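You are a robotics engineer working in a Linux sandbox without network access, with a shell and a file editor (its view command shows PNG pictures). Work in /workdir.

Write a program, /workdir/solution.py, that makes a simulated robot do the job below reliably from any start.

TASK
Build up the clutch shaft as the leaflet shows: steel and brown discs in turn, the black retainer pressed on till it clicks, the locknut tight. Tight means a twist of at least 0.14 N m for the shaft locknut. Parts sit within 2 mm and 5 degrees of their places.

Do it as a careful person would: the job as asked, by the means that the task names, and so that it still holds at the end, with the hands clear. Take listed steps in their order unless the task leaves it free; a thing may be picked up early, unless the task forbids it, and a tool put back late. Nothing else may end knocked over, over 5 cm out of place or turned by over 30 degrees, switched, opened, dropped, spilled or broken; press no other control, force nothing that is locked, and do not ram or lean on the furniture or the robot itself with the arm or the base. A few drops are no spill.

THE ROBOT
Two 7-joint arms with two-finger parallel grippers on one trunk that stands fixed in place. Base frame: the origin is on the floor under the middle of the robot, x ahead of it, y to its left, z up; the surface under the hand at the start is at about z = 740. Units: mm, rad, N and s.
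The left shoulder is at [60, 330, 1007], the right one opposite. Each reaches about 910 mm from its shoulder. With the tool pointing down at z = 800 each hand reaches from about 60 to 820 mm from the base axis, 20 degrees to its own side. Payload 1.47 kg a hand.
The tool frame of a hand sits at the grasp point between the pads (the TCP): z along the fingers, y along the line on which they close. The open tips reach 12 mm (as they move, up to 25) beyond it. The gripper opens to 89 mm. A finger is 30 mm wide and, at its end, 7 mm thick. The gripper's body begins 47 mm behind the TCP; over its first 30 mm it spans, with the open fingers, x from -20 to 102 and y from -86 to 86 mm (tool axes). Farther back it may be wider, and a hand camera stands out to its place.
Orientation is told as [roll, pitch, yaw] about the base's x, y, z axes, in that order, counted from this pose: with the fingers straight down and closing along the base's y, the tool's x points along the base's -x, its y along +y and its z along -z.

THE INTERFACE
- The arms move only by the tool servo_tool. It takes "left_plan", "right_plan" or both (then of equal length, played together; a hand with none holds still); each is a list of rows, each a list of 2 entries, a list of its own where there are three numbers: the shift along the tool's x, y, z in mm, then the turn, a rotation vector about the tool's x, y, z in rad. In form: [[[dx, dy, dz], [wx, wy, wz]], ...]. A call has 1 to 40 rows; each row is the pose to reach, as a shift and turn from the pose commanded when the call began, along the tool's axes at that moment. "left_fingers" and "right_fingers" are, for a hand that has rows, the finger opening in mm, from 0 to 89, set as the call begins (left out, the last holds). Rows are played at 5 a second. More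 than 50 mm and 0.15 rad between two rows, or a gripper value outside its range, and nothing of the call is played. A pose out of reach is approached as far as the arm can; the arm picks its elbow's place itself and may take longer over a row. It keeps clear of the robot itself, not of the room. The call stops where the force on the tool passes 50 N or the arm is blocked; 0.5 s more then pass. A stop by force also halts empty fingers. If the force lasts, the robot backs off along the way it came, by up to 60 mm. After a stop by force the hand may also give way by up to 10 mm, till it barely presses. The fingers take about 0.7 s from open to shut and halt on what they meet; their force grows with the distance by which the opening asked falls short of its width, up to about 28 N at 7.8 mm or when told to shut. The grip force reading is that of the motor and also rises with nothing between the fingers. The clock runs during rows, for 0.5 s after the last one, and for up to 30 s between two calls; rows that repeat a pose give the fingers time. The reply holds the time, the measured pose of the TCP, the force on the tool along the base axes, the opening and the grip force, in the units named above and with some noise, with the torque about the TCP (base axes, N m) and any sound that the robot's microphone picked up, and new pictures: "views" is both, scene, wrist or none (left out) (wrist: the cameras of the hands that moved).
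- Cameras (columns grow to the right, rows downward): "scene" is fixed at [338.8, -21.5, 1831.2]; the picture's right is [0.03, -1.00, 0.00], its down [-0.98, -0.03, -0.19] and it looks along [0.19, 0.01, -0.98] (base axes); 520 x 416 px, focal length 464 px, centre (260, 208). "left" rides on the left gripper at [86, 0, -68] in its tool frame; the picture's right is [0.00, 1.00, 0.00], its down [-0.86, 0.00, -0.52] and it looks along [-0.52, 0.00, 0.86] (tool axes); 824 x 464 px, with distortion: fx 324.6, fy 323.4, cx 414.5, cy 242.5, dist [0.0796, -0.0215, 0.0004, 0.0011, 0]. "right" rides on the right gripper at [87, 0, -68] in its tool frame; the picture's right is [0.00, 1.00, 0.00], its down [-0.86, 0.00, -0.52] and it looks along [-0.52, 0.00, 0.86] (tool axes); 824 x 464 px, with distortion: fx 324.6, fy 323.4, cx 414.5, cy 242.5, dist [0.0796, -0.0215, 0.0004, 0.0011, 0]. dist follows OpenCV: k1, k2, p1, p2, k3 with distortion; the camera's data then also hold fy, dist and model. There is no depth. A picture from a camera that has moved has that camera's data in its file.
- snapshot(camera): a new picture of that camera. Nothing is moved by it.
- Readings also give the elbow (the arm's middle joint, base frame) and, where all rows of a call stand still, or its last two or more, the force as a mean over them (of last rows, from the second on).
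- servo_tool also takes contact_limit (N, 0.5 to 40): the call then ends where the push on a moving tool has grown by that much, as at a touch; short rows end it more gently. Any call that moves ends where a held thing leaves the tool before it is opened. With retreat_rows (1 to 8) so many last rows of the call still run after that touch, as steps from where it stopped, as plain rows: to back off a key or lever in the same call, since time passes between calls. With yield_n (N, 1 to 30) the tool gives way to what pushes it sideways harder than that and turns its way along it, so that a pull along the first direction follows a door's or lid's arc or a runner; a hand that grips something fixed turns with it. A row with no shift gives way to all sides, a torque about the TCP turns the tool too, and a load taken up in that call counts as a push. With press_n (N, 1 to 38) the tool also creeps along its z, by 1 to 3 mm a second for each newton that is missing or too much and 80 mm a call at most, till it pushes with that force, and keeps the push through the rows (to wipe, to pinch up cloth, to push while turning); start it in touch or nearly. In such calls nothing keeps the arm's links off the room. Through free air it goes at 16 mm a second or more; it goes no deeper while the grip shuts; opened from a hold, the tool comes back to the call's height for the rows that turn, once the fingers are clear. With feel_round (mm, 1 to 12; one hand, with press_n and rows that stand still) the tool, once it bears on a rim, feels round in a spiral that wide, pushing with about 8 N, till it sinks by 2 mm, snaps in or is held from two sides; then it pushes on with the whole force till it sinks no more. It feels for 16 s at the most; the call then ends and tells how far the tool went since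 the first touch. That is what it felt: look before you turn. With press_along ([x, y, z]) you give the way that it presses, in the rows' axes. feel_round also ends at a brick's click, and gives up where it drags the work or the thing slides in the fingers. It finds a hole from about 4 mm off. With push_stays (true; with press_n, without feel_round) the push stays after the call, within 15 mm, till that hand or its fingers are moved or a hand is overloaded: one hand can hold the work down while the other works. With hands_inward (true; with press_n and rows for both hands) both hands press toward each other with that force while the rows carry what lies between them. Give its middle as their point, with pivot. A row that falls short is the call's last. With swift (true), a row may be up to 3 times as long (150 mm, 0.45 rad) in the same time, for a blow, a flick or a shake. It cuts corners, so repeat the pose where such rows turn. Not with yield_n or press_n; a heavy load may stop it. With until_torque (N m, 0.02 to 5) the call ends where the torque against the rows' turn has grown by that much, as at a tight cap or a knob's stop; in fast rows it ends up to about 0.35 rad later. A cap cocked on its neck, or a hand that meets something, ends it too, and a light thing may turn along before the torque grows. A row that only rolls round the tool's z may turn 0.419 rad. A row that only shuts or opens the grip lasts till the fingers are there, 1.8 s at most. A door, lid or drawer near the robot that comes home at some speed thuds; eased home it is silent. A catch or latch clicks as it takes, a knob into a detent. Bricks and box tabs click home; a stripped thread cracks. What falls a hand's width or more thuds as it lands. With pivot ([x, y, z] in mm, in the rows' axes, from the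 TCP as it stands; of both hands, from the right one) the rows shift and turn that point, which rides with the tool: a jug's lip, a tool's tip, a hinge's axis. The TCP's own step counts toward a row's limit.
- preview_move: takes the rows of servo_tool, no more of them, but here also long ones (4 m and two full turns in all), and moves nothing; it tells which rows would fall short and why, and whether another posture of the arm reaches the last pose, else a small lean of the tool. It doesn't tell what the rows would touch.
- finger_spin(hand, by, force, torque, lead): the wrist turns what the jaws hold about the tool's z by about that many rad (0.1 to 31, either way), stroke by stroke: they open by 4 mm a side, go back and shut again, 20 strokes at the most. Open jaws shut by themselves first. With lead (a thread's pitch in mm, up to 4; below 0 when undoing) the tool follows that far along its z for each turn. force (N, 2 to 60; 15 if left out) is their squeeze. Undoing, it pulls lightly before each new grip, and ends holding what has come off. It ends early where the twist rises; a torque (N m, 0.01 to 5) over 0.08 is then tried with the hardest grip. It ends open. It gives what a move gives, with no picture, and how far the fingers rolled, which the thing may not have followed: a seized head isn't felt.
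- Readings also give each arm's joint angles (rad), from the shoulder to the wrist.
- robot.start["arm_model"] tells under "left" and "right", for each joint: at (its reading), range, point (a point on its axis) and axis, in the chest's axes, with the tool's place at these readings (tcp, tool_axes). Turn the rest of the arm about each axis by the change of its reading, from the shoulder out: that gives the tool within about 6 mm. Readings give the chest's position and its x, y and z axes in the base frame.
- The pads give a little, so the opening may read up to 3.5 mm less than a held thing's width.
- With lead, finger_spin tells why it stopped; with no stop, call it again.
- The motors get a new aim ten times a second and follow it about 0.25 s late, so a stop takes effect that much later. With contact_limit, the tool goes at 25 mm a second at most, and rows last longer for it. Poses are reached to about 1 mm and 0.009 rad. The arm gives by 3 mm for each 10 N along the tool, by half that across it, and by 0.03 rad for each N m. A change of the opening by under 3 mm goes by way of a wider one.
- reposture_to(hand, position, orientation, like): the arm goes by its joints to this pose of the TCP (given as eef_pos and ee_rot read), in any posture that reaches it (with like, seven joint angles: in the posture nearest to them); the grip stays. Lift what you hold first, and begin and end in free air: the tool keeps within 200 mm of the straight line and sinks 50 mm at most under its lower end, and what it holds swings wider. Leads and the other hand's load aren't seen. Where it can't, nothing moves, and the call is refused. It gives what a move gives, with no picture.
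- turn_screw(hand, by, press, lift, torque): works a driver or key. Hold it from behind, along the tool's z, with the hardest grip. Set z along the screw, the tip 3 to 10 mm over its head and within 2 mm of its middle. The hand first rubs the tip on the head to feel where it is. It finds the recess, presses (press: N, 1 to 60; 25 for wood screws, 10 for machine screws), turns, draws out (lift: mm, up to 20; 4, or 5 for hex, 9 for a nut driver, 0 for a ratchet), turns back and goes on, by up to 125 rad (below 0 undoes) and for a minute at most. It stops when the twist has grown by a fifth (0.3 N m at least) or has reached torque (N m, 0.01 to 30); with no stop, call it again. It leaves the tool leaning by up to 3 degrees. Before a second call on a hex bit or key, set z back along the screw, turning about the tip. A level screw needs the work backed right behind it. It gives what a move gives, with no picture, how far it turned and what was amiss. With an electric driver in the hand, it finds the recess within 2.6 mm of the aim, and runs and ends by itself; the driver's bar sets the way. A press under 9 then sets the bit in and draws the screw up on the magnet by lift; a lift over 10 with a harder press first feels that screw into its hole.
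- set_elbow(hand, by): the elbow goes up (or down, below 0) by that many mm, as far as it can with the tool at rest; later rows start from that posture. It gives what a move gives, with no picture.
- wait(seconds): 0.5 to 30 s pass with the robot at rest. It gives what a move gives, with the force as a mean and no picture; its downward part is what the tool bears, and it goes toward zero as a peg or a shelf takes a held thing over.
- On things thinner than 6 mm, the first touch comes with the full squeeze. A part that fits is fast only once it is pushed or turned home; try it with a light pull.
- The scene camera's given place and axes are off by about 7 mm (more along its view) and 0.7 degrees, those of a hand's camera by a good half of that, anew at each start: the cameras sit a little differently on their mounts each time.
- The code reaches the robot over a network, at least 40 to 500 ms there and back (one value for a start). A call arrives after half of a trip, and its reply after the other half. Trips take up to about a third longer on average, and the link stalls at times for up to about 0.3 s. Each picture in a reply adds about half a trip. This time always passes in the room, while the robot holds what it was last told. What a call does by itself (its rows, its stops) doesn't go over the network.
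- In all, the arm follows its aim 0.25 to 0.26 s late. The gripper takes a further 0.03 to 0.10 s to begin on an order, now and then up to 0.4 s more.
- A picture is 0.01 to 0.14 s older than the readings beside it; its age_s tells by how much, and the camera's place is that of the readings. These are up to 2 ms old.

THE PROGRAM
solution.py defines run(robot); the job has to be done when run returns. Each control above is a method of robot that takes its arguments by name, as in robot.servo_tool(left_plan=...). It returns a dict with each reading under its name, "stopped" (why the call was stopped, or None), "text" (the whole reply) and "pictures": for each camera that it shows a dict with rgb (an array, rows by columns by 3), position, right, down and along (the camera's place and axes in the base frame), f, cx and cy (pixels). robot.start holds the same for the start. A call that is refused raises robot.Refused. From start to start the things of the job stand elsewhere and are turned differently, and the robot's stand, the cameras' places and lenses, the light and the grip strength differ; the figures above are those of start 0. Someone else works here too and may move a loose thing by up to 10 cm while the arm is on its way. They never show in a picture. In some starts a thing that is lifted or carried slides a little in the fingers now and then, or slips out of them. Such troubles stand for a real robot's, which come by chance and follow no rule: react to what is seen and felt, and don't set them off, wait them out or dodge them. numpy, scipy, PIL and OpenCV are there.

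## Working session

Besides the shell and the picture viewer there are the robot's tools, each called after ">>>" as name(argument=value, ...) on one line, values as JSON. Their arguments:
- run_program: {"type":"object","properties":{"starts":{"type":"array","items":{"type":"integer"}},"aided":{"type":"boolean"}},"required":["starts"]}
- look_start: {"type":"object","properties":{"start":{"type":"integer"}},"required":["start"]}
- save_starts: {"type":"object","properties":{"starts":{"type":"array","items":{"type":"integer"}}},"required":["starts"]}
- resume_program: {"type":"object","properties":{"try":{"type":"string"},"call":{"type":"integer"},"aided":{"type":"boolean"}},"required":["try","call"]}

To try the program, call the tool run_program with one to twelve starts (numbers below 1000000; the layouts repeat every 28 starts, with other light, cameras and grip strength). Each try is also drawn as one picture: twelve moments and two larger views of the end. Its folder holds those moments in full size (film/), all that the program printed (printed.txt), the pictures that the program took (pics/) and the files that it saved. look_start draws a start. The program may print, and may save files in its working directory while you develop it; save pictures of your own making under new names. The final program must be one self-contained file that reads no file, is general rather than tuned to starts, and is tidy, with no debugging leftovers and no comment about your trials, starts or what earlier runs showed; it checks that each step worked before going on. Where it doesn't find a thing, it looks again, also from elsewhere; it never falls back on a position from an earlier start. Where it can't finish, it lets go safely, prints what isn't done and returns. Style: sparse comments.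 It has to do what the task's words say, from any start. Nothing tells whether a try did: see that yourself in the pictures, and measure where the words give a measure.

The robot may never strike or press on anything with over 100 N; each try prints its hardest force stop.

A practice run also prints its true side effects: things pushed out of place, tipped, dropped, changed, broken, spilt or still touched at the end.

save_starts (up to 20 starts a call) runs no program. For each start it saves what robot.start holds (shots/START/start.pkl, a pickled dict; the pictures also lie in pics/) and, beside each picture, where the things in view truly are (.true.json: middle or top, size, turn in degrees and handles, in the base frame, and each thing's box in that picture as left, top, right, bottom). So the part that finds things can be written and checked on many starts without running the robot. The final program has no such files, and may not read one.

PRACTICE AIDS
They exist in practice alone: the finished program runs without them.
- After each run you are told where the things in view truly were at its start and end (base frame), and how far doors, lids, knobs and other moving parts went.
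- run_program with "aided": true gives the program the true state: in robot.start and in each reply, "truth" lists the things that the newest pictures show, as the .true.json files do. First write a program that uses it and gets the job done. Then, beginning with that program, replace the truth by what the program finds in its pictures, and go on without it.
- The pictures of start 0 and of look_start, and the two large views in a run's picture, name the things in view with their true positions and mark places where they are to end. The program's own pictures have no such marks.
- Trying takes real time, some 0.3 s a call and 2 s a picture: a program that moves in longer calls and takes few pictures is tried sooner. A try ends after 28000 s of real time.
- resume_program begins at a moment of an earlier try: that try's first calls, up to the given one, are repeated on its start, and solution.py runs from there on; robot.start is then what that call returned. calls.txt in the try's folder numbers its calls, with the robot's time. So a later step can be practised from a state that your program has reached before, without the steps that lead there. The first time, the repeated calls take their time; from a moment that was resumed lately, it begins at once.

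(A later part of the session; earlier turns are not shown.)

```bash
cd /workdir/dev; sed -n 420,810p p7_job.py
```

```text
        return view

    def set_down(self):
        """Lays the held part on a free spot, as near to upright as the hand can."""
        load, arm, terrain = self.load, self.load.arm, self.terrain()
        self.see_load()
        lean = set_down_lean(load.shape, load.pose)[0]
        lowest = apply(tool_pose([0, 0, 0], 0, lean), np.r_[hand_points(load.width)[0], load.points])[:, 2].min()
        spots = terrain.free_spots(self.basket[:3, 3], load.shape.radius)
        reach = [np.minimum(other.slack(np.array([tool_pose(spot + 40 * UP) for spot in spots])),
                            other.slack(tool_pose([*self.basket[:2, 3], SHAFT_Z + 40]))) for other in self.arms]
        costs = np.maximum(0, 45 - np.max(reach, axis=0)) / 15 + np.linalg.norm((spots - self.basket[:3, 3])[:, :2], axis=1) / 200
        poses = []
        for spot, yaw in product(spots, np.arange(0, 2 * PI, PI / 8)):
            R = tool_pose(spot, yaw, lean)[:3, :3]
            poses.append(frame(spot - R @ load.pose[:3, 3] * [1, 1, 0] - lowest * UP, R))
        poses = np.array(poses)
        costs = np.repeat(costs, 16) + arm.strain(poses) + 0.2 * (1 - poses[:, :3, 0] @ arm.aim[:3, 0])
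        costs += 0.2 * np.maximum(0, 20 - terrain.above(poses, hand_points(load.width + 14)[1]))
        for k in np.argsort(costs)[:60:5]:
            if self.travel(arm, shifted(poses[k], 30 * UP), then=[poses[k]]):
                arm.move(shifted(poses[k], 10 * UP), step=10)
                arm.move(shifted(poses[k], -5 * UP), step=1.5, contact_limit=3)
                self.check_load()
                self.loose.append(Sighting(load.shape, arm.measured() @ load.pose, []))
                self.load = None
                arm.grip(load.width + 14)
                arm.move(shifted(backed(arm.aim, 40), 15 * UP), step=10)
                return
        raise Trouble(f"there is no place to lay the {load.shape.name} down")

    # ------------------------------------------------------------ fitting

    def see_basket(self, view, step):
        """The basket has play in its cleats, and the hub turns on the shaft."""
        blockers = [(self.load.shape.rings, view.tool @ self.load.pose)] + self.assembly()[3:]
        self.basket = snap(BASKET, BASKET.edges, self.basket, [view], (1.5, 1, 0.6, 0.4), blockers,
                           (self.basket, np.eye(3), [0.7, 0.7, 0.01, 1e-4, 1e-4, 0.01]))
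        compare(BASKET, self.basket, "hover", Sighting(BASKET, self.basket, [view], blockers).match)  #D
        if step.shape in DISCS:
            self.see_hub(view, blockers)

    def see_hub(self, view, blockers=()):
        blockers, steps = [*blockers, (BASKET.rings, self.basket)], np.arange(-3, 3.1, 0.6)
        hub = frame([*self.basket[:2, 3], HUB_Z - HUB.height / 2])
        hub = best_turn(HUB, hub, [view], blockers, grid(steps, steps).reshape(-1, 3))
        self.hub = snap(HUB, HUB.edges, hub, [view], (0.8, 0.6, 0.4), blockers,
                        (hub, np.eye(3), [0.5, 0.5, 0.01, 1e-4, 1e-4, 0.2]))
        compare(HUB, self.hub, "hover", Sighting(HUB, self.hub, [view], blockers).match)  #D

    def target(self, step, chance=0.0):
        """Poses of the tool that put the held part on its seat, the best first."""
        arm, grasp = self.load.arm, inverse(self.load.pose)
        poses = self.seat_poses(step, grasp)
        costs = self.seat_strain(arm, step, grasp) + 0.3 * (1 - poses[:, :3, 0] @ arm.aim[:3, 0])
        costs += chance * self.dice.random(len(costs))
        return [poses[k] for k in np.argsort(costs) if costs[k] < 50]

    def hover(self, step, chance):
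        """Brings the held part over the shaft. Returns the tool's pose for its seat."""
        load, arm, lift = self.load, self.load.arm, (SHAFT_Z + 12 - BOARD_Z - step.seat) * UP
        if not any(self.travel(arm, shifted(pose, lift)) for pose in self.target(step, chance)):
            return None
        self.see_basket(self.see_load(), step)
        if abs(set_down_lean(load.shape, load.pose)[0]) > HOLDS[load.shape][0].lean + 0.12 or load.pose[2, 2] > -0.85:
            return None
        return next((pose for pose in self.target(step) if self.travel(arm, shifted(pose, lift - 8 * UP))), None)

    def lowest(self, load, pose):
        """The pose, raised as far as the basket and the shaft ask."""
        tips = apply(pose, hand_points(load.width)[0])[:, 2].min()
        floor = {SPRING: RIM_Z - 14, HUB: RIM_Z + 1.5, **dict.fromkeys(DISCS, RIM_Z + 0.8)}.get(load.shape, 0)
        return shifted(pose, max(0, LOWEST_TCP - pose[2, 3], floor - tips) * UP)

    def insert(self, step, seat):
        """Lowers the held part down the shaft; tells whether it got far enough to be let go."""
        load, arm = self.load, self.load.arm
        if step.shape in DISCS:
            return self.insert_disc(step, seat)
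        arm.move(self.lowest(load, shifted(seat, -1.5 * UP)), step=2, contact_limit=4)
        self.check_load()
        log("   foot", round(load.foot, 1))  #D
        if load.foot > BOARD_Z + step.entered:
            arm.move(rest=3, press_n=6, feel_round=3, press_along=(-arm.aim[2, :3]).tolist())
            arm.resync()
            self.check_load()
            log("   foot", round(load.foot, 1))  #D
        return load.foot < BOARD_Z + step.entered

    def insert_disc(self, step, seat):
        """The fingers cannot follow a disc into the basket, so it is lined up closely before it is let go."""
        arm, low = self.load.arm, self.lowest(self.load, seat)
        above = max(0, HUB_Z + 0.5 - BOARD_Z - step.seat - (low - seat)[2, 3])
        arm.move(shifted(low, above * UP), step=2.5, contact_limit=3)
        self.check_load()
        if arm.aim[2, 3] > low[2, 3] + above + 2:
            return False
        if arm.reading["stopped"]:
            arm.move(shifted(arm.aim, 0.8 * UP))
        for attempt in range(4):
            disc, shift, angle = self.misfit(arm.look())
            log("   misfit", shift[:2], round(np.degrees(angle), 1))  #D
            if np.linalg.norm(shift) < 0.35 + 0.08 * attempt and abs(angle) < (0.05 if step.shape is BROWN else 0.012):
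                break
            arm.nudge(frame(disc + shift, about_z(angle)) @ frame(-disc) @ arm.measured())
            self.check_load()
        arm.move(frame([*arm.aim[:2, 3], max(LOWEST_TCP + 1, seat[2, 3] - 1)], arm.aim[:3, :3]), step=1.2, contact_limit=3)
        log("   foot", round(self.load.foot, 1), "w", arm.opening, "tips", round(apply(arm.measured(), hand_points(arm.opening)[0])[:, 2].min(), 1))  #D
        return True

    def misfit(self, view):
        """Where a picture shows the held disc, and the shift and turn that would set it true over the hub."""
        shape, guess = self.load.shape, view.tool @ self.load.pose
        dump("close", shape.name, self.load.pose, self.basket, self.hub, self.load.arm)  #D
        disc = snap(shape, shape.edges, guess, [view], (0.7, 0.5, 0.4), [(BASKET.rings[3:], self.basket)],
                    (guess, view.tool[:3, :3], [1, 1, 0.05, 0.01, 0.01, 0.01]))
        hub = snap(HUB, HUB.edges, self.hub, [view], (0.8, 0.6, 0.4), [(shape.rings, disc), (BASKET.rings, self.basket)],
                   (self.hub, np.eye(3), [0.5, 0.5, 0.01, 1e-4, 1e-4, 1e-3]))
        log("   hub", (hub - disc)[:2, 3], "was", (self.hub - guess)[:2, 3], "basket", (self.basket - guess)[:2, 3])  #D
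        angle = wrap(heading(self.hub if shape is BROWN else self.basket) - heading(disc), 2 * PI / shape.order)
        return disc[:3, 3], (hub - disc)[:3, 3] * [1, 1, 0], angle

    def let_go(self):
        load, arm = self.load, self.load.arm
        self.load = None
        arm.grip(load.width + (4.5 if load.shape in (SPRING, RETAINER) else 7))
        arm.move(rest=1)

    def upright(self, choices):
        """Goes to the easiest of the choices, each a list of poses, with either hand."""
        costs = [(arm.strain(np.array(poses)).max() + (arm is not self.arm) + 0.3 * (1 - poses[0][:3, 0] @ arm.aim[:3, 0]), n, k)
                 for n, arm in enumerate(self.arms) for k, poses in enumerate(choices)]
        return [(self.arms[n], choices[k]) for cost, n, k in sorted(costs) if cost < 50]

    def press_on_shaft(self, step, force):
        """Presses a part home with a finger tip on either side of the shaft. Returns the height of its top."""
        top = BOARD_Z + step.seat + step.shape.height
        opening = 19 if top < RIM_Z else 16
        z = max(top + 22, RIM_Z + 14, self.arm.aim[2, 3] - 10 if self.over_shaft(self.arm) else 0) + tip_reach(opening)
        if self.over_shaft(self.arm) and self.arm.aim[2, 2] < -0.999:
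            arm, start = self.arm, frame([*self.basket[:2, 3], z], self.arm.aim[:3, :3])
            start = frame(start[:3, 3], turn(swing(start[:3, 2], -UP)) @ start[:3, :3])
            arm.move(start, step=12)
            arm.grip(opening)
        else:
            arm, start = self.stand_over_shaft(opening)
        arm.move(frame([*start[:2, 3], max(LOWEST_TCP, top - 4 + tip_reach(opening))], start[:3, :3]), step=2.5, contact_limit=force)
        height = arm.measured()[2, 3] - tip_reach(arm.opening)
        arm.move(start, step=15)
        return height

    def press_through_slots(self, step, pair, force):
        """Presses a disc home with one finger, through two opposite slots. Returns the heights of its top there."""
        self.withdraw()
        opening, top = 30, BOARD_Z + step.seat + step.shape.height
        axes = frame([*self.basket[:2, 3], SHAFT_Z + 38], about_z(heading(self.basket) + pair * PI / 2))
        arm, starts = self.reach_any([[axes @ tool_pose([end * 38.5, side * (opening / 2 + 4.2), 0], flip) for end in (-1, 1)]
                                      for flip, side in product((0, PI), (-1, 1))], opening)
        heights = []
        for start in starts:
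            def tips_at(z):
                return shifted(start, (z + tip_reach(opening) - start[2, 3]) * UP)

            arm.move(start, tips_at(RIM_Z + 14), step=25)
            if arm.move(tips_at(max(RIM_Z - 7, top - 4)), step=2.5, contact_limit=force) and top < RIM_Z - 5:
                # The finger is thicker higher up, and fits the slot only with its pad close to the slot's edge.
                aside = axes[:3, 1] * np.sign(apply(inverse(axes), start[:3, 3])[1])
                arm.move(shifted(arm.aim, 8 * aside), step=0.8, contact_limit=2)
                arm.nudge(shifted(arm.measured(), -(0.9 + (arm.opening - opening) / 2) * aside), (0.5, 0.5, 3))
                start = frame([*arm.aim[:2, 3], start[2, 3]], start[:3, :3])
                arm.move(tips_at(RIM_Z - 7), tips_at(max(LOWEST_TCP + 1 - tip_reach(opening), top - 4)),
                         step=2.5, contact_limit=force)
            heights.append(arm.measured()[2, 3] - tip_reach(arm.opening))
            arm.move(start, step=15)
        log("   heights", np.array(heights) - top)  #D
        return np.array(heights)

    def press_on_hub(self, opening, force, yaws=ANY_YAW):
        """Leaves the finger tips on the hub, or on whatever lies on it. Returns by how much they are above its top."""
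        arm, start = self.stand_over_shaft(opening, yaws)
        top = HUB_Z + tip_reach(opening)
        arm.move(shifted(start, (top + 20 - start[2, 3]) * UP), step=20)
        arm.move(shifted(arm.aim, -23 * UP), step=2, contact_limit=force)
        log("   on hub", round(arm.measured()[2, 3] - top, 1))  #D
        return arm.measured()[2, 3] - top

    def unhook(self, disc):
        """Presses a disc that is hooked on the hub flat, and moves it about till it drops."""
        slope = np.arctan2(disc.pose[1, 2], disc.pose[0, 2])
        for yaw in (slope + PI / 2, slope):
            if self.press_on_hub(32, 4, (yaw, yaw + PI)) > 1.5:
                self.arm.move(rest=3, press_n=6, feel_round=5)
                self.arm.resync()
                log("   unhooked", round(self.arm.measured()[2, 3] - tip_reach(32), 1))  #D

    def see_splines(self, step, view):
        """By how much the hub and the uppermost brown disc are turned from their places."""
        self.see_hub(view)
        disc = frame([*self.hub[:2, 3], BOARD_Z + step.seat + BROWN.height / 2], self.hub[:3, :3])
        disc = snap(BROWN, BROWN.edges, disc, [view], (1.2, 0.8, 0.5), [(BASKET.rings, self.basket), (HUB.rings, self.hub)],
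                    (disc, np.eye(3), [1, 1, 0.01, 1e-4, 1e-4, 0.05]))
        # The notches on the camera's side are where the colour differs from that of the disc's face.
        angles = np.arctan2(*(view.eye - disc[:3, 3])[1::-1]) + np.linspace(-PI / 3, PI / 3, 120, endpoint=False)
        ways, top = np.c_[np.cos(angles), np.sin(angles), 0 * angles], disc[:3, 3] + BROWN.height / 2 * UP
        teeth, face = (view.colours(view.project(top + radius * ways)) for radius in (20.5, 23.2))
        notches = np.minimum(np.linalg.norm((teeth - face) * [0.5, 1, 1], axis=1), 0.22)
        yaw = np.angle(notches @ np.exp(1j * HUB.order * angles)) / HUB.order
        compare(BROWN, frame(disc[:3, 3], about_z(yaw)), "seated", 0)  #D
        return [wrap(angle - heading(self.basket) + PI / 2, 2 * PI / HUB.order) for angle in (heading(self.hub), yaw)]

    def centre_disc(self, step):
        """A brown disc has play on the splines. It is set true by turning the hub under the finger tips, which slip."""
        for _ in range(12):
            with suppress(Mishap):
                self.withdraw()
                view = self.look_at(self.arm, self.hub[:3, 3], self.terrain(), distances=(185,))
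                if view is None:
                    break
                hub, disc = self.see_splines(step, view)
                roll = (-np.sign(disc) * SPLINE_PLAY if abs(disc) >= 0.04 else disc / 2) - hub
                log("   askew", np.degrees([disc, hub, roll]))  #D
                if abs(disc) < 0.04 and abs(hub) < 0.03 and abs(disc - hub) < 0.045:
                    return
                self.press_on_hub(19, 5)
                self.arm.move(self.arm.aim @ frame(R=about_z(-1.2 * roll - 0.025 * np.sign(roll))), rest=1, press_n=10)
                self.arm.resync()
        print("A brown disc is on its seat, but could not be centred in its play.")

    def stand_over_shaft(self, opening, yaws=ANY_YAW):
        self.withdraw()
        arm, (start,) = self.reach_any([[tool_pose([*self.basket[:2, 3], SHAFT_Z + 38], yaw)] for yaw in yaws], opening)
        return arm, start

    def reach_any(self, choices, opening):
        for arm, poses in self.upright(choices):
            self.use(arm)
            if self.travel(arm, poses[0], opening, then=poses[1:]):
                return arm, poses
        raise Mishap("neither hand gets there")

    def round_shaft(self, place, within=12):
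        return np.linalg.norm(place[:2] - self.basket[:2, 3]) < within

    def over_shaft(self, arm):
        return self.round_shaft(arm.aim[:3, 3], 25)

    def withdraw(self):
        """Lifts the hand straight off the shaft."""
        arm = self.arm
        if self.over_shaft(arm) and arm.aim[2, 3] < SHAFT_Z + 36:
            arm.move(shifted(arm.aim, (SHAFT_Z + 38 - arm.aim[2, 3]) * UP), step=15)

    def press_home(self, step):
        """Presses a part onto its seat. Returns by how much its top is then too high."""
        if step.shape in DISCS:
            return self.press_disc_home(step)
        if step.shape is NUT:
            return self.tighten(step)
        top = BOARD_Z + step.seat + step.shape.height
        for attempt in range(4):
            excess = self.press_on_shaft(step, (12 if step.shape is RETAINER else 5) + 4 * attempt) - top
            log("   top", round(excess, 1), self.arm.heard[-10:])  #D
            if excess < 1.6 and (step.shape is not RETAINER or any("snap" in arm.heard for arm in self.arms)):
                break
        else:
            excess = self.press_on_shaft(step, 2) - top
        self.withdraw()
        return excess

    def press_disc_home(self, step):
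        """The same for a disc, which may hang askew. The fingers cannot get quite down to the lowest ones."""
        top = max(BOARD_Z + step.seat + step.shape.height, LOWEST_TCP - 24)
        above = self.press_on_hub(32, 3)
        if above > 1.5:
            return HUB_Z + above - top
        wanted = 2 if top < LOWEST_TCP - 23 else 1
        for attempt in range(5):
            excess = self.press_through_slots(step, attempt % 2, 5 + 2 * attempt) - top
            wanted = wanted - 1 if abs(excess).max() < 1.6 else 2
            if not wanted or excess.min() < -1.6 and attempt or excess.max() > RIM_Z - top:
                break
        self.withdraw()
        return excess.max() if excess.max() > 1.6 else excess.min()

    def tighten(self, step):
        """Runs the locknut down with a fresh, upright hold every two turns, and back if it binds too early."""
        top, tight = BOARD_Z + step.seat + NUT.height, False
        for _ in range(16):
            excess, arm = self.press_on_shaft(step, 3) - top, self.arm
            log("   top", round(excess, 1), tight)  #D
            if excess < -1.6 or tight and excess < 1.6:
                self.withdraw()
                return excess
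            arm.grip(38)
            arm.move(frame([*self.basket[:2, 3], top + excess - 8 + tip_reach(26)], arm.aim[:3, :3]), step=3, contact_limit=4)
            how = dict(by=-10, lead=-1.5) if tight else dict(by=12, lead=1.5, torque=NUT_TORQUE)
            tight = "rose to the torque" in arm.call("finger_spin", hand=arm.name, **how)["text"] and not tight
            arm.resync()
            arm.grip(38)
        raise Trouble("the locknut does not come tight")

    def mount(self, step, chance):
        """Puts the held part on its seat. If it will not go down the shaft, it stays in the hand."""
        load = self.load
        for attempt in range(4):
            seat = self.hover(step, chance + 0.6 * attempt)
            if seat is None:
                break
            if self.insert(step, seat):
                self.let_go()
                self.lost_at = self.basket[:3, 3]
                if abs(self.press_home(step)) > 1.6:
                    raise Mishap(f"the {step.shape.name} is not on its seat")
                self.lost_at = None
                self.hub = seat @ load.pose if step.shape is HUB else self.hub
                return True
            load.arm.move(shifted(load.arm.aim, (SHAFT_Z + 12 - load.foot) * UP), step=10)
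            self.check_load()
        return False

    def recover(self, step):
        """Looks for a part that was lost. Tells whether it has ended up on its seat."""
        near = self.round_shaft(self.lost_at, 130)
        found = near and self.search_shaft(step) or self.search_around(step.shape, self.lost_at)
        excess = self.press_home(step) if near and not found else -np.inf
        if excess > 1.6:
            raise Mishap(f"the {step.shape.name} is stuck above its seat")
        self.lost_at = None
        return excess > -1.6

    def fit(self, step):
        self.unseen = []
        for attempt in range(ATTEMPTS):
            chance = 0.3 * min(attempt, 3)
            try:
                log("STEP", step.shape.name, attempt)  #D
                self.withdraw()
                if self.load:
                    self.set_down()
                if self.lost_at is not None and self.recover(step) or self.fetch(step, chance) and self.mount(step, chance):
                    break
            except Mishap as mishap:
                print(f"Trying again: {mishap}.")
                log("MISHAP", mishap)  #D
        else:
            raise Trouble(f"the {step.shape.name} could not be fitted")
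        self.ground.add(apply(self.seats(step)[0], solid(step.shape)))
        if step.shape is BROWN:
            self.centre_disc(step)

    def leave(self):
        """Lays down whatever is still held and takes the hand away."""
        if self.basket is None:
            return
        with suppress(Mishap, Trouble):
            self.withdraw()
            if self.load:
                self.set_down()
        with suppress(Mishap):
            if self.load:
                self.arm.move(shifted(self.arm.aim, (TABLE_Z - self.load.foot) * UP), step=3, contact_limit=3)
                self.let_go()
                self.arm.move(raised(self.arm, self.arm.aim, 940), step=15)
        for _ in range(3):
            with suppress(Mishap, Trouble):
                return self.park(self.arm)


def run(robot):
    robot = spy(robot)  #D
    job = Job(robot)
    try:
        if not resume(job, robot):  #D
         job.survey()  #D
        #F job.survey()
        while job.todo:
            keep(job)  #D
            job.fit(job.todo[0])
            job.todo.pop(0)
        print("The clutch shaft is built up and the locknut is tight.")
    except Trouble as trouble:
        print(f"Not done: {trouble}. Still to fit: {', '.join(step.shape.name for step in job.todo)}.")
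    except Exception: log(_tb.format_exc()); print(_tb.format_exc()[-600:])  #D
    finally:
        robot.save()  #D
        job.leave()
```

```bash
cd /workdir/dev; cat p3_shapes.py p6_plan.py
```

```text
# ---------------------------------------------------------------- the parts

def circle(radius, count=48):
    angles = np.linspace(0, 2 * PI, count, endpoint=False)
    return radius * np.c_[np.cos(angles), np.sin(angles)]


def repeated(corners, count):
    return np.concatenate([np.array(corners) @ about_z(2 * PI * k / count)[:2, :2].T for k in range(count)])


def toothed(root, tip, count, foot, top=None):
    """The outline of a round with teeth; foot and top are a tooth's half widths."""
    top = top or foot
    start = np.arcsin(foot / root)
    arc = np.linspace(start, 2 * PI / count - start, max(2, 36 // count))
    x = np.sqrt(tip ** 2 - top ** 2)
    return repeated([(x, -top), (x, top)] + list(root * np.c_[np.cos(arc), np.sin(arc)]), count)


def rim(outline, z, face=1, side=1, spacing=1.6):
    """Points on an edge between a level face (1 up, -1 down) and a wall (1 outer, -1 inner, 0 none)."""
    corners = circle(outline) if np.isscalar(outline) else np.asarray(outline, float)
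    steps = np.roll(corners, -1, 0) - corners
    ends = np.cumsum(np.linalg.norm(steps, axis=1))
    count = int(np.clip(ends[-1] / spacing, 14, 200))
    along = (np.arange(count) + 0.5) * ends[-1] / count
    k = np.searchsorted(ends, along)
    tangent = unit(steps[k])
    place = corners[k] + steps[k] - tangent * (ends[k] - along)[:, None]
    return np.c_[place, np.full(count, z), tangent, np.zeros(count), np.tile([face, side, ends[-1] / count], (count, 1))]


def slab(outline, low, high, side=1):
    return [rim(outline, low, -1, side), rim(outline, high, 1, side)]


def ridges(corners, low, high):
    """Points on edges that run along the axis."""
    count = int((high - low) / 3)
    return np.array([(x, y, low + (k + 0.5) * (high - low) / count, 0, 0, 1, 0, 0, (high - low) / count)
                     for (x, y), k in product(corners, range(count))])


def hidden(points, eye, rings):
    """Whether solid rings (inner, outer, low, high) stand between the points and the eye."""
    ray = eye - points
    x, y, z = points[..., 0], points[..., 1], points[..., 2]
    a = ray[..., 0] ** 2 + ray[..., 1] ** 2 + 1e-6
    b, c = x * ray[..., 0] + y * ray[..., 1], x * x + y * y
    rise = np.where(abs(ray[..., 2]) < 1e-3, 1e-3, ray[..., 2])
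    hit = np.zeros(a.shape, bool)
    for inner, outer, low, high in rings:
        s, t = np.clip((low + 0.3 - z) / rise, 0, 1), np.clip((high - 0.3 - z) / rise, 0, 1)
        s, t = np.minimum(s, t), np.maximum(s, t)
        first, nearest, last = (c + k * (2 * b + a * k) for k in (s, np.clip(-b / a, s, t), t))
        hit |= (t > s) & (nearest < (outer - 0.3) ** 2) & (np.maximum(first, last) > (inner + 0.3) * inner)
    return hit


class Shape:
    """What a part looks like. Its frame sits half way up its axis."""

    def __init__(self, name, rings, edges, rough=None, radius=None, order=0, reversible=False, tint="grey",
                 face=None, grain=0.8):
        self.name, self.order, self.reversible, self.tint, self.grain = name, order, reversible, tint, grain
        self.crispness = 1.0 if grain < 1 else 0.7
        self.height = max(ring[3] for ring in rings)
        self.radius = radius or max(ring[1] for ring in rings)
        middle = self.height / 2
        self.rings = np.array(rings, float) - [0, 0, middle, middle]
        self.edges = np.concatenate(edges) - np.eye(9)[2] * middle
        self.rough = np.concatenate(rough or edges)[::2] * np.r_[np.ones(8), 2] - np.eye(9)[2] * middle
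        self.hull = np.concatenate([np.c_[circle(r, 24), np.full(24, z)] for _, r, *ends in self.rings for z in ends])
        bands = [(face or (inner + outer) / 2, z, 0, way) for inner, outer, *ends in self.rings for z, way in zip(ends, (-1, 1))]
        bands += [(outer, (low + high) / 2, 1, 0) for _, outer, low, high in self.rings if tint == "grey" and high - low > 6]
        self.skin, self.normals = (np.concatenate([np.c_[circle(band[k], 16), np.full(16, band[k + 1])] for band in bands])
                                   for k in (0, 2))

    def depth(self, R):
        """How far the part reaches below its middle when it is turned by R."""
        return -(self.hull @ R[2]).min()


def plain(name, hole, outer, height, marks=(), **options):
    edges = slab(outer, 0, height) + slab(hole, 0, height, -1) + [e for r in marks for e in slab(r, 0, height, 0)]
    return Shape(name, [(hole, outer, 0, height)], edges, reversible=True, **options)


def lugged(name, height, tint):
    bore = slab(21.55, 0, height, -1)
    return Shape(name, [(21.5, 27.5, 0, height)], slab(toothed(27.8, 35.05, 4, 6.9), 0, height) + bore,
                 slab(27.5, 0, height) + bore, radius=34, order=4, reversible=True, tint=tint)


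HEXAGON = circle(12.4, 6)
PISTON = Shape("piston", [(9.4, 27.6, 0, 10.7), (9.4, 11.2, 10.7, 21.6)],
               slab(27.6, 0, 10.7) + [rim(11.3, 21.6)] + slab(9.4, 0, 21.6, -1))
SPRING = Shape("spring", [(12.6, 15, 0, 14)], slab(14.9, 0.6, 13.4) + slab(12.7, 0.6, 13.4, -1),
               reversible=True, tint="green")
RETAINER = plain("retainer", 9.3, 14.8, 8, tint="black")
SPLINES, HUB_BORES = toothed(17.9, 20.3, 6, 2.3), [rim(6.6, 29, 1, -1), rim(16, 0, -1, -1)]
HUB = Shape("hub", [(16, 18, 0, 22), (6.6, 18, 22, 29)],
            slab(SPLINES, 0, 29) + HUB_BORES + [rim(SPLINES, 22, 0, 0), ridges(repeated(SPLINES[:2], 6), 0, 29)],
            slab(18.2, 0, 29) + HUB_BORES, radius=20.5, order=6)
STEEL = lugged("steel disc", 3, "grey")
BACKING = lugged("backing disc", 8, "black")
BROWN = Shape("brown disc", [(21.5, 27.5, 0, 3)], slab(27.5, 0, 3) + slab(toothed(18.8, 21.9, 6, 5.0, 5.6), 0, 3, -1),
              slab(27.5, 0, 3) + slab(20, 0, 3, -1), order=6, reversible=True, tint="brown")
WASHER = plain("washer", 6.4, 13.9, 3, tint="brass")
PINION = Shape("pinion", [(6.2, 23.5, 0, 16)],
               [rim(toothed(21.5, 25.7, 22, 2.4, 0.8) @ about_z(-0.1)[:2, :2], 16)] + slab(6.2, 0, 16, -1),
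               slab(23.8, 0, 16) + slab(6.2, 0, 16, -1), radius=25.6, order=22, reversible=True, grain=2.2)
BEARING = plain("bearing", 6.3, 15.8, 10, marks=(8.6, 13.3), tint="blue", face=11)
NUT = Shape("locknut", [(5.5, 14, 0, 4.2), (5.5, 11, 4.2, 14)],
            slab(14, 0, 4.2) + [rim(HEXAGON, 14)] + slab(5.7, 0, 14, -1),
            slab(14, 0, 4.2) + [rim(11.4, 14)] + slab(5.7, 0, 14, -1), order=6)

CORNERS, LEAFLET_SIZE = repeated([(1, -1)], 4), (210, 164)
SQUARE = 55 * CORNERS
RIM = np.concatenate([rim(34, 69), rim(29, 69, 1, -1)])
BASKET = Shape("basket", [(0, 55, 0, 12), (0, 49, 12, 26), (29, 34, 26, 69), (0, 8, 26, 64), (0, 5.5, 64, 100),
                          (0, 4.7, 100, 118)],
               [rim(SQUARE, 12), RIM[abs(RIM[:, :2]).min(1) > 9], rim(4.3, 118)]
               + [rim(circle(4.3) + corner, 12, 1, 0) for corner in SQUARE * 47 / 55], radius=70, order=4)
BOARD = Shape("board", [(0, 0, 0, 0)], [rim(CORNERS * (150, 370), 0)], radius=400, order=2)
LEAFLET = Shape("leaflet", [(0, 0, 0, 0)], [rim(CORNERS * LEAFLET_SIZE, 0)], radius=260, order=2)

STACK = [PISTON, SPRING, RETAINER, HUB, STEEL, BROWN, STEEL, BROWN, STEEL, BROWN, BACKING, WASHER, PINION, BEARING, NUT]  #D
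PEGGED = (STEEL, BROWN, BACKING, WASHER)


# ---------------------------------------------------------------- obstacles

def hand_points(opening):
    """Points on the fingers and on the body of a gripper, in its tool frame."""
    half, tip = opening / 2, tip_reach(opening)
    section = [(0, 0), (4, 0), (7.6, 0), (0, 10), (7.6, 10), (14, 11), (0, 22), (14, 26), (20, 38), (30, 52)]
    fingers = [(x, side * (half + y), tip - back) for x in (-15, -7.5, 0, 7.5, 15) for side in (-1, 1)
               for y, back in section]
    wide = max(56, half + 42)
    body = [(x, y, z) for z in (-47, -77) for x in (-20, -7, 7, 20) for y in np.linspace(-wide, wide, 11)]
    body += [(x, y, z) for z in (-47, -77, -105) for x in (38, 54, 70, 86, 102) for y in np.linspace(-42, 42, 7)]
    body += [(x, y, -back) for back, radius in ((105, 46), (140, 46), (180, 60), (220, 80), (260, 80))
             for x, y in circle(radius, 12)]
    return np.array(fingers), np.array(body)


class Terrain:
    """The height of whatever stands on the table."""

    CORNER, PITCH = np.array([100.0, -900.0]), 2.0

    def __init__(self, heights=None):
        self.heights = np.full((560, 900), TABLE_Z, np.float32) if heights is None else heights.copy()

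    def add(self, points, top=None):
        """A convex body; top is its height, or gives it for each place."""
        cells = (points[:, :2] - self.CORNER) / self.PITCH
        mask = np.zeros(self.heights.shape, np.uint8)
        cv2.fillConvexPoly(mask, cv2.convexHull(np.round(cells[:, ::-1]).astype(np.int32)), 1)
        cells = np.nonzero(mask)
        top = top(np.stack(cells, 1) * self.PITCH + self.CORNER) if callable(top) else top or points[:, 2].max()
        self.heights[cells] = np.maximum(self.heights[cells], top)

    def add_round(self, place, radius, top):
        self.add(place[:2] + circle(radius, 24), top)

    @cached_property
    def grown(self):
        return [cv2.dilate(self.heights, cv2.getStructuringElement(cv2.MORPH_ELLIPSE, (n, n))) for n in (3, 9)]

    def under(self, points, heights):
        cells = np.round((points[..., :2] - self.CORNER) / self.PITCH).astype(int)
        return heights[np.clip(cells[..., 0], 0, len(heights) - 1), np.clip(cells[..., 1], 0, heights.shape[1] - 1)]

    def above(self, poses, points, wide=True):
        points = points @ poses[:, :3, :3].swapaxes(1, 2) + poses[:, None, :3, 3]
        return (points[..., 2] - self.under(points, self.grown[wide])).min(1)

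    def sunk(self, points):
        """The share of the points that are inside the terrain."""
        return (points[:, 2] < self.under(points, self.heights) - 4).mean()

    def clearance(self, poses, opening, load=None):
        points = np.concatenate(hand_points(opening) + (() if load is None else (load,)))
        return self.above(np.asarray(poses), points)

    def free_spots(self, near, radius):
        """Level places around a point, with room for the fingers."""
        spots = near + grid(np.arange(-180, 200, 20.0), np.arange(-320, 321, 20.0)).reshape(-1, 3)
        spots[:, 2] = self.under(spots, self.heights)
        rings = np.concatenate([circle(k, 24) for k in (0.3, 0.55, 0.8, 1)])
        for margin in (20, 12, 5):
            inner, outer = (self.under(spots[:, None, :2] + (radius + gap) * rings, self.grown[0]) - spots[:, 2:]
                            for gap in (margin, 2.2 * margin))
            free = (abs(inner).max(1) < 1) & (outer.max(1) < 1) & np.isin(spots[:, 2], (TABLE_Z, BOARD_Z))
            if free.sum() > 4:
                return spots[free]
        raise Trouble("there is no free spot on the table")


def find_leaflet(cloud, views, board):
    """The pose of the leaflet, which leans back behind the board."""
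    local = apply(inverse(board), cloud)
    points = cloud[(local[:, 0] > 150) & (abs(local[:, 1]) < 330) & (local[:, 2] > 25)]
    if len(points) < 30:
        return None
    trios = points[np.random.default_rng(0).integers(len(points), size=(300, 3))]
    normals = unit(np.cross(trios[:, 1] - trios[:, 0], trios[:, 2] - trios[:, 0]))
    near = (abs(normals @ points.T - (normals * trios[:, 0]).sum(1)[:, None]) < 3) & normals.any(1)[:, None]
    points = points[near[near.sum(1).argmax()]]
    middle = points.mean(0)
    normal = np.linalg.svd(points - middle, full_matrices=False)[2][2]
    normal *= np.sign(normal[2])
    across = unit(np.cross(UP, normal))
    uphill = np.cross(normal, across)
    middle += across * np.percentile((points - middle) @ across, [1, 99]).mean()
    middle += uphill * ((TABLE_Z - middle[2]) / uphill[2] + LEAFLET_SIZE[1])
    T = frame(middle, np.c_[across, uphill, normal])
    shifts = np.arange(-60, 61, 2.0)[:, None] * across
    poses = np.array([shifted(T, shift) for shift in shifts])
    return poses[support(LEAFLET, LEAFLET.edges, poses, views, 1.5)[0].argmax()]


def clutter_in(cloud, board, parts):
    """Points on other things beside the board."""
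    local = apply(inverse(board), cloud)
    points = cloud[(abs(local[:, 1]) > 385) & (abs(local[:, 1]) < 560) & (abs(local[:, 2] - 96) < 103)]
    for part in parts:
        points = points[np.linalg.norm((points - part.place)[:, :2], axis=1) > part.shape.radius + 25]
    return points[(np.linalg.norm(points[:, None] - points, axis=2) < 20).sum(1) > 4]


def fixed_terrain(board, basket, leaflet, clutter):
    terrain = Terrain()
    terrain.add(apply(board, BOARD.edges[:, :3]), BOARD_Z)
    for side in (-1, 1):
        terrain.add(apply(board, [(x, side * y, 0) for x in (-600, 600) for y in (520, 1100)]), TABLE_Z + 165)
    terrain.add(apply(board, [(x, y, 0) for x in (390, 800) for y in (-900, 900)]), TABLE_Z + 330)
    if leaflet is None:
        terrain.add(apply(board, [(x, y, 0) for x in (160, 400) for y in (-240, 240)]), TABLE_Z + 270)
    else:
        corners = apply(leaflet, [(x, y, 0) for x, y in product(*((-half - 4, half + 4) for half in LEAFLET_SIZE))])
        terrain.add(corners, lambda xy: leaflet[2, 3] + 4 - (xy - leaflet[:2, 3]) @ leaflet[:2, 2] / leaflet[2, 2])
    for point in clutter:
        terrain.add_round(point, 14, point[2] + 8)
    for size in ((56, 56), (39, 68), (68, 39)):
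        terrain.add(apply(basket, np.c_[CORNERS * size, np.zeros(4)]), BOARD_Z + 12)
    for _, radius, _, high in BASKET.rings[1:]:
        terrain.add_round(basket[:3, 3], radius + 1, BOARD_Z + BASKET.height / 2 + high)
    return terrain


# ---------------------------------------------------------------- ways to hold a part

class Hold:
    """The pads bear on a band of the part's side. tips: where they end, above the part's foot, when it is fitted."""

    def __init__(self, width, low, high, tips=None, ways=24, offset=0.0, lean=0.14, aside=(0,)):
        self.width, self.low, self.high, self.tips = width, low, high, tips
        self.angles = offset + 2 * PI * np.arange(ways) / ways
        self.lean, self.aside = lean, aside


HOLDS = {
    PISTON: [Hold(22.4, 10.7, 21.6, 12.4, lean=0.08), Hold(55.6, 0, 10.7)],
    SPRING: [Hold(29.6, 0, 14, 8, lean=0.08)],
    RETAINER: [Hold(29.8, 0, 8, 2.4, lean=0.08)],
    HUB: [Hold(37.6, 0, 29, 21, ways=6), Hold(40.6, 0, 29, ways=6, offset=PI / 6)],
    STEEL: [Hold(68.4, 0, 3, -1.4, ways=4, lean=0.36, aside=(0, -7, 7)), Hold(55.6, 0, 3, ways=4, offset=PI / 4)],
    BROWN: [Hold(55.2, 0, 3, -1.4, lean=0.36, aside=(0, -5, 5, -9, 9))],
    BACKING: [Hold(68.4, 0, 8, 2.5, ways=4, lean=0.36, aside=(0, -7, 7)), Hold(55.6, 0, 8, ways=4, offset=PI / 4)],
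    WASHER: [Hold(28, 0, 3, -1.2, lean=0.08)],
    PINION: [Hold(51, 0, 16, 6, lean=0.22)],
    BEARING: [Hold(31.8, 0, 10, 3, lean=0.14)],
    NUT: [Hold(24.4, 4.2, 14, 6.5, ways=6, offset=PI / 6, lean=0), Hold(28, 0, 4.2)],
}
SET_DOWN_LEANS = (-1.0, 0.25)


def solid(shape):
    return shape.hull * np.r_[[shape.radius / shape.rings[:, 1].max()] * 2, 1]


def backed(poses, by):
    return poses @ frame([0, 0, -by])


def set_down_lean(shape, in_hand):
    """The lean at which to put a held part down, and how far from upright the part is then."""
    lean = np.arctan2(-in_hand[..., 0, 2], -in_hand[..., 2, 2])
    if shape.reversible:
        lean = wrap(lean - np.mean(SET_DOWN_LEANS), PI) + np.mean(SET_DOWN_LEANS)
    else:
        lean = wrap(lean - np.mean(SET_DOWN_LEANS)) + np.mean(SET_DOWN_LEANS)
    return np.clip(lean, *SET_DOWN_LEANS), abs(lean - np.clip(lean, *SET_DOWN_LEANS))


@cache
def grasps(shape, hold, fitting):
    """Poses of the tool in a part's frame, with their costs: those that can fit it, or all that merely hold it."""
    middle, tip, band = (hold.low + hold.high) / 2, tip_reach(hold.width), hold.high - hold.low
    if fitting:
        leans = [lean for lean in np.arange(-5, 6) * 0.07 if abs(lean) <= hold.lean + 1e-6]
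        ways = [(lean, aside, (middle - hold.tips - higher) * np.cos(lean), 0.3 * abs(higher))
                for lean, aside, higher in product(leans, hold.aside, (0, -0.8, -1.6, 0.8, 1.5, 2.3))]
    else:
        ways = list(product(np.radians(np.arange(-180, 180, 7.5)), (0, -4, 4, -8, 8, -10.5, 10.5, -12, 12),
                            (-4, -1, 1, 1.8, 2.6, 4, 5.5, 7, 10, 14), [0]))
    lean, aside, deep, cost = np.array(ways).T
    axis = np.c_[-np.sin(lean), 0 * lean, -np.cos(lean)]
    centre = np.c_[aside, 0 * lean, tip - deep]
    line = centre[:, None] + np.linspace(-0.5, 0.5, 15)[:, None] * band * axis[:, None]
    covered = ((abs(line[..., 0]) < 15 - 2 * abs(axis[:, 2:])) & (tip - line[..., 2] >= 2 * abs(axis[:, :1]))).mean(1) * band
    good = covered >= min(0.45 * band, 4.5)
    R = Rotation.from_rotvec(np.outer(lean, [0, -1, 0])).as_matrix() @ TOOL_DOWN
    poses = np.tile(np.eye(4), (len(R), 1, 1))
    poses[:, :3, :3], poses[:, :3, 3] = R, (middle - shape.height / 2) * UP - np.einsum("nij,nj->ni", R, centre)
    points = hand_points(hold.width)[0] @ R.swapaxes(1, 2) + poses[:, None, :3, 3]
    for _, outer, low, high in shape.rings[shape.rings[:, 1] > hold.width / 2 + 1]:
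        good &= ~((np.linalg.norm(points[..., :2], axis=2) < outer + 5)
                  & (points[..., 2] > low - 0.8) & (points[..., 2] < high + 0.8)).any(1)
    if fitting:
        cost = cost + 0.3 * np.maximum(0, hold.tips - shape.height / 2 - points[..., 2].min(1))
    else:
        cost = cost + 1.5 * np.maximum(0, 1 - covered / min(band, 9)) + 0.1 * np.maximum(0, 5 - deep)
        cost = cost + 3 * set_down_lean(shape, np.linalg.inv(poses))[1]
    return (np.concatenate([frame(R=about_z(angle)) @ poses[good] for angle in hold.angles]),
            np.tile((cost + 0.04 * abs(aside))[good], len(hold.angles)))


Plan = namedtuple("Plan", "cost arm hold grasp opening room fitting")


def plan_grasps(arm, part, hold, terrain, seat_cost=None):
    """Grasps that the arm can reach without touching anything; with seat_cost, only those that can fit the part."""
    fitting = seat_cost is not None
    local, cost = grasps(part.shape, hold, fitting)
    poses = part.pose @ local
    cost = cost + np.maximum(arm.strain(poses), arm.strain(backed(poses, 45)))
    cost += 0.8 * np.arccos(np.clip(-poses[:, 2, 2], -1, 1))
    cost += seat_cost(arm, local) if fitting else 2 * abs(poses[:, 2, 1])
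    if part.shape.height < 4:
        deep = tip_reach(hold.width) + (local[:, :3, 2] * local[:, :3, 3]).sum(1)
        cost += 0.5 * np.maximum(0, 2.6 + np.minimum(2, 6 * (np.sin(part.tilt) + abs(local[:, 2, 0]))) - deep)
    keep = np.nonzero((cost < 50) & (poses[:, 2, 2] < -0.3))[0]
    plans = []
    for spare in (14, 8):
        opening = min(89, hold.width + spare)
        tips = np.concatenate([hand_points(width)[0] for width in (hold.width, opening)])
        room = terrain.above(poses[keep], tips, wide=False)
        some, room = keep[room > 0.3], room[room > 0.3]
        body = np.min([terrain.above(backed(poses[some], by), hand_points(opening)[1]) for by in (0, 45)], axis=0)
        way_in = np.min([terrain.above(backed(poses[some], by), tips, wide=False) for by in (10, 25, 45)], axis=0)
        extra = 0.4 * np.maximum(0, 2.2 - room) + 0.05 * np.maximum(0, 20 - body) + 0.1 * (14 - spare)
        plans += [Plan(cost[k] + more, arm, hold, local[k], opening, below, fitting)
                  for k, more, below, fine in zip(some, extra, room, (body > 4) & (way_in > 2)) if fine]
    return plans


def drags(part, terrain, arms):
    """Level shifts that would take a part to more room or into easier reach, with their costs."""
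    points, around = apply(part.pose, solid(part.shape)), np.concatenate([circle(part.shape.radius + gap, 24) for gap in (8, 20)])
    for way, length in product(np.c_[circle(1, 16), np.zeros(16)], (30, 60, 90, 120)):
        front, end = points[(points - part.place) @ way > 0.3 * part.shape.radius], part.place + length * way
        swept = terrain.under(front + way * np.arange(6, length + 8, 3)[:, None, None], terrain.heights)
        if swept.max() < max(part.lowest + 2.5, terrain.under(part.place, terrain.heights) + 1):
            uneven = abs(terrain.under(end[:2] + around, terrain.heights) - terrain.under(end, terrain.heights)) > 2
            reach = max(arm.slack(tool_pose(end + 30 * UP)) for arm in arms)
            yield 3 * uneven.mean() + max(0, 35 - reach) / 15 + length / 200, length * way


def drag_poses(part, move, terrain, bearing):
    """Poses with a corner of the shut fingers on the middle of a part, that stay clear along a move."""
    top, (fingers, body) = np.r_[part.place[:2], apply(part.pose, part.shape.hull)[:, 2].max()], hand_points(2)
    for way, lean, yaw in product((-0.5, 0, 0.5, 1.5, -1.5, 3), (0.2, 0.45, 0.65, 0.85), np.arange(0, 2 * PI, PI / 8)):
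        R = about_z(bearing + way) @ turn([0, -lean, 0]) @ about_z(yaw) @ TOOL_DOWN
        ends = fingers @ R.T
        T = frame(top - ends[ends[:, 2] < ends[:, 2].min() + 1.5].mean(0), R)
        poses = np.array([shifted(T, s * move) for s in np.linspace(0, 1, 8)])
        if terrain.above(poses, body).min() > 6 + min(12, top[2] - part.lowest) and terrain.above(poses, fingers, False).min() > -1:
            yield T


def viewpoints(arm, place, terrain, distances):
    """Poses from which the hand camera sees a place, with the directions towards it and the costs."""
    bearing, poses, costs = arm.bearing(place), [], []
    for roll, lean, row, away in product(np.arange(0.8, 5.6, 0.39), (0, 0.3, 0.6, -0.25), (-0.35, -0.1, 0.2), distances):
        R = about_z(bearing) @ turn([0, -lean, 0]) @ about_z(arm.side * roll) @ TOOL_DOWN
        poses.append(frame(place - R @ apply(View.MOUNT, away * unit([0, row, 1])), R))
        costs.append(away / 100 + 0.5 * abs(lean))
    poses = np.array(poses)
    rays = (poses @ View.MOUNT)[:, :3, 3] - place
    targets = place + np.c_[circle(18, 6), np.full(6, 6)]
    lines = targets[:, None] + rays[:, None, None] * np.linspace(0.08, 0.7, 16)[:, None]
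    costs = np.array(costs) + 3 * (terrain.under(lines, terrain.heights) > lines[..., 2]).any(2).mean(1)
    costs += arm.strain(poses) + 100 * (terrain.clearance(poses, 89) < 30)
    return poses[costs < 50], unit(rays[costs < 50]), costs[costs < 50]
```

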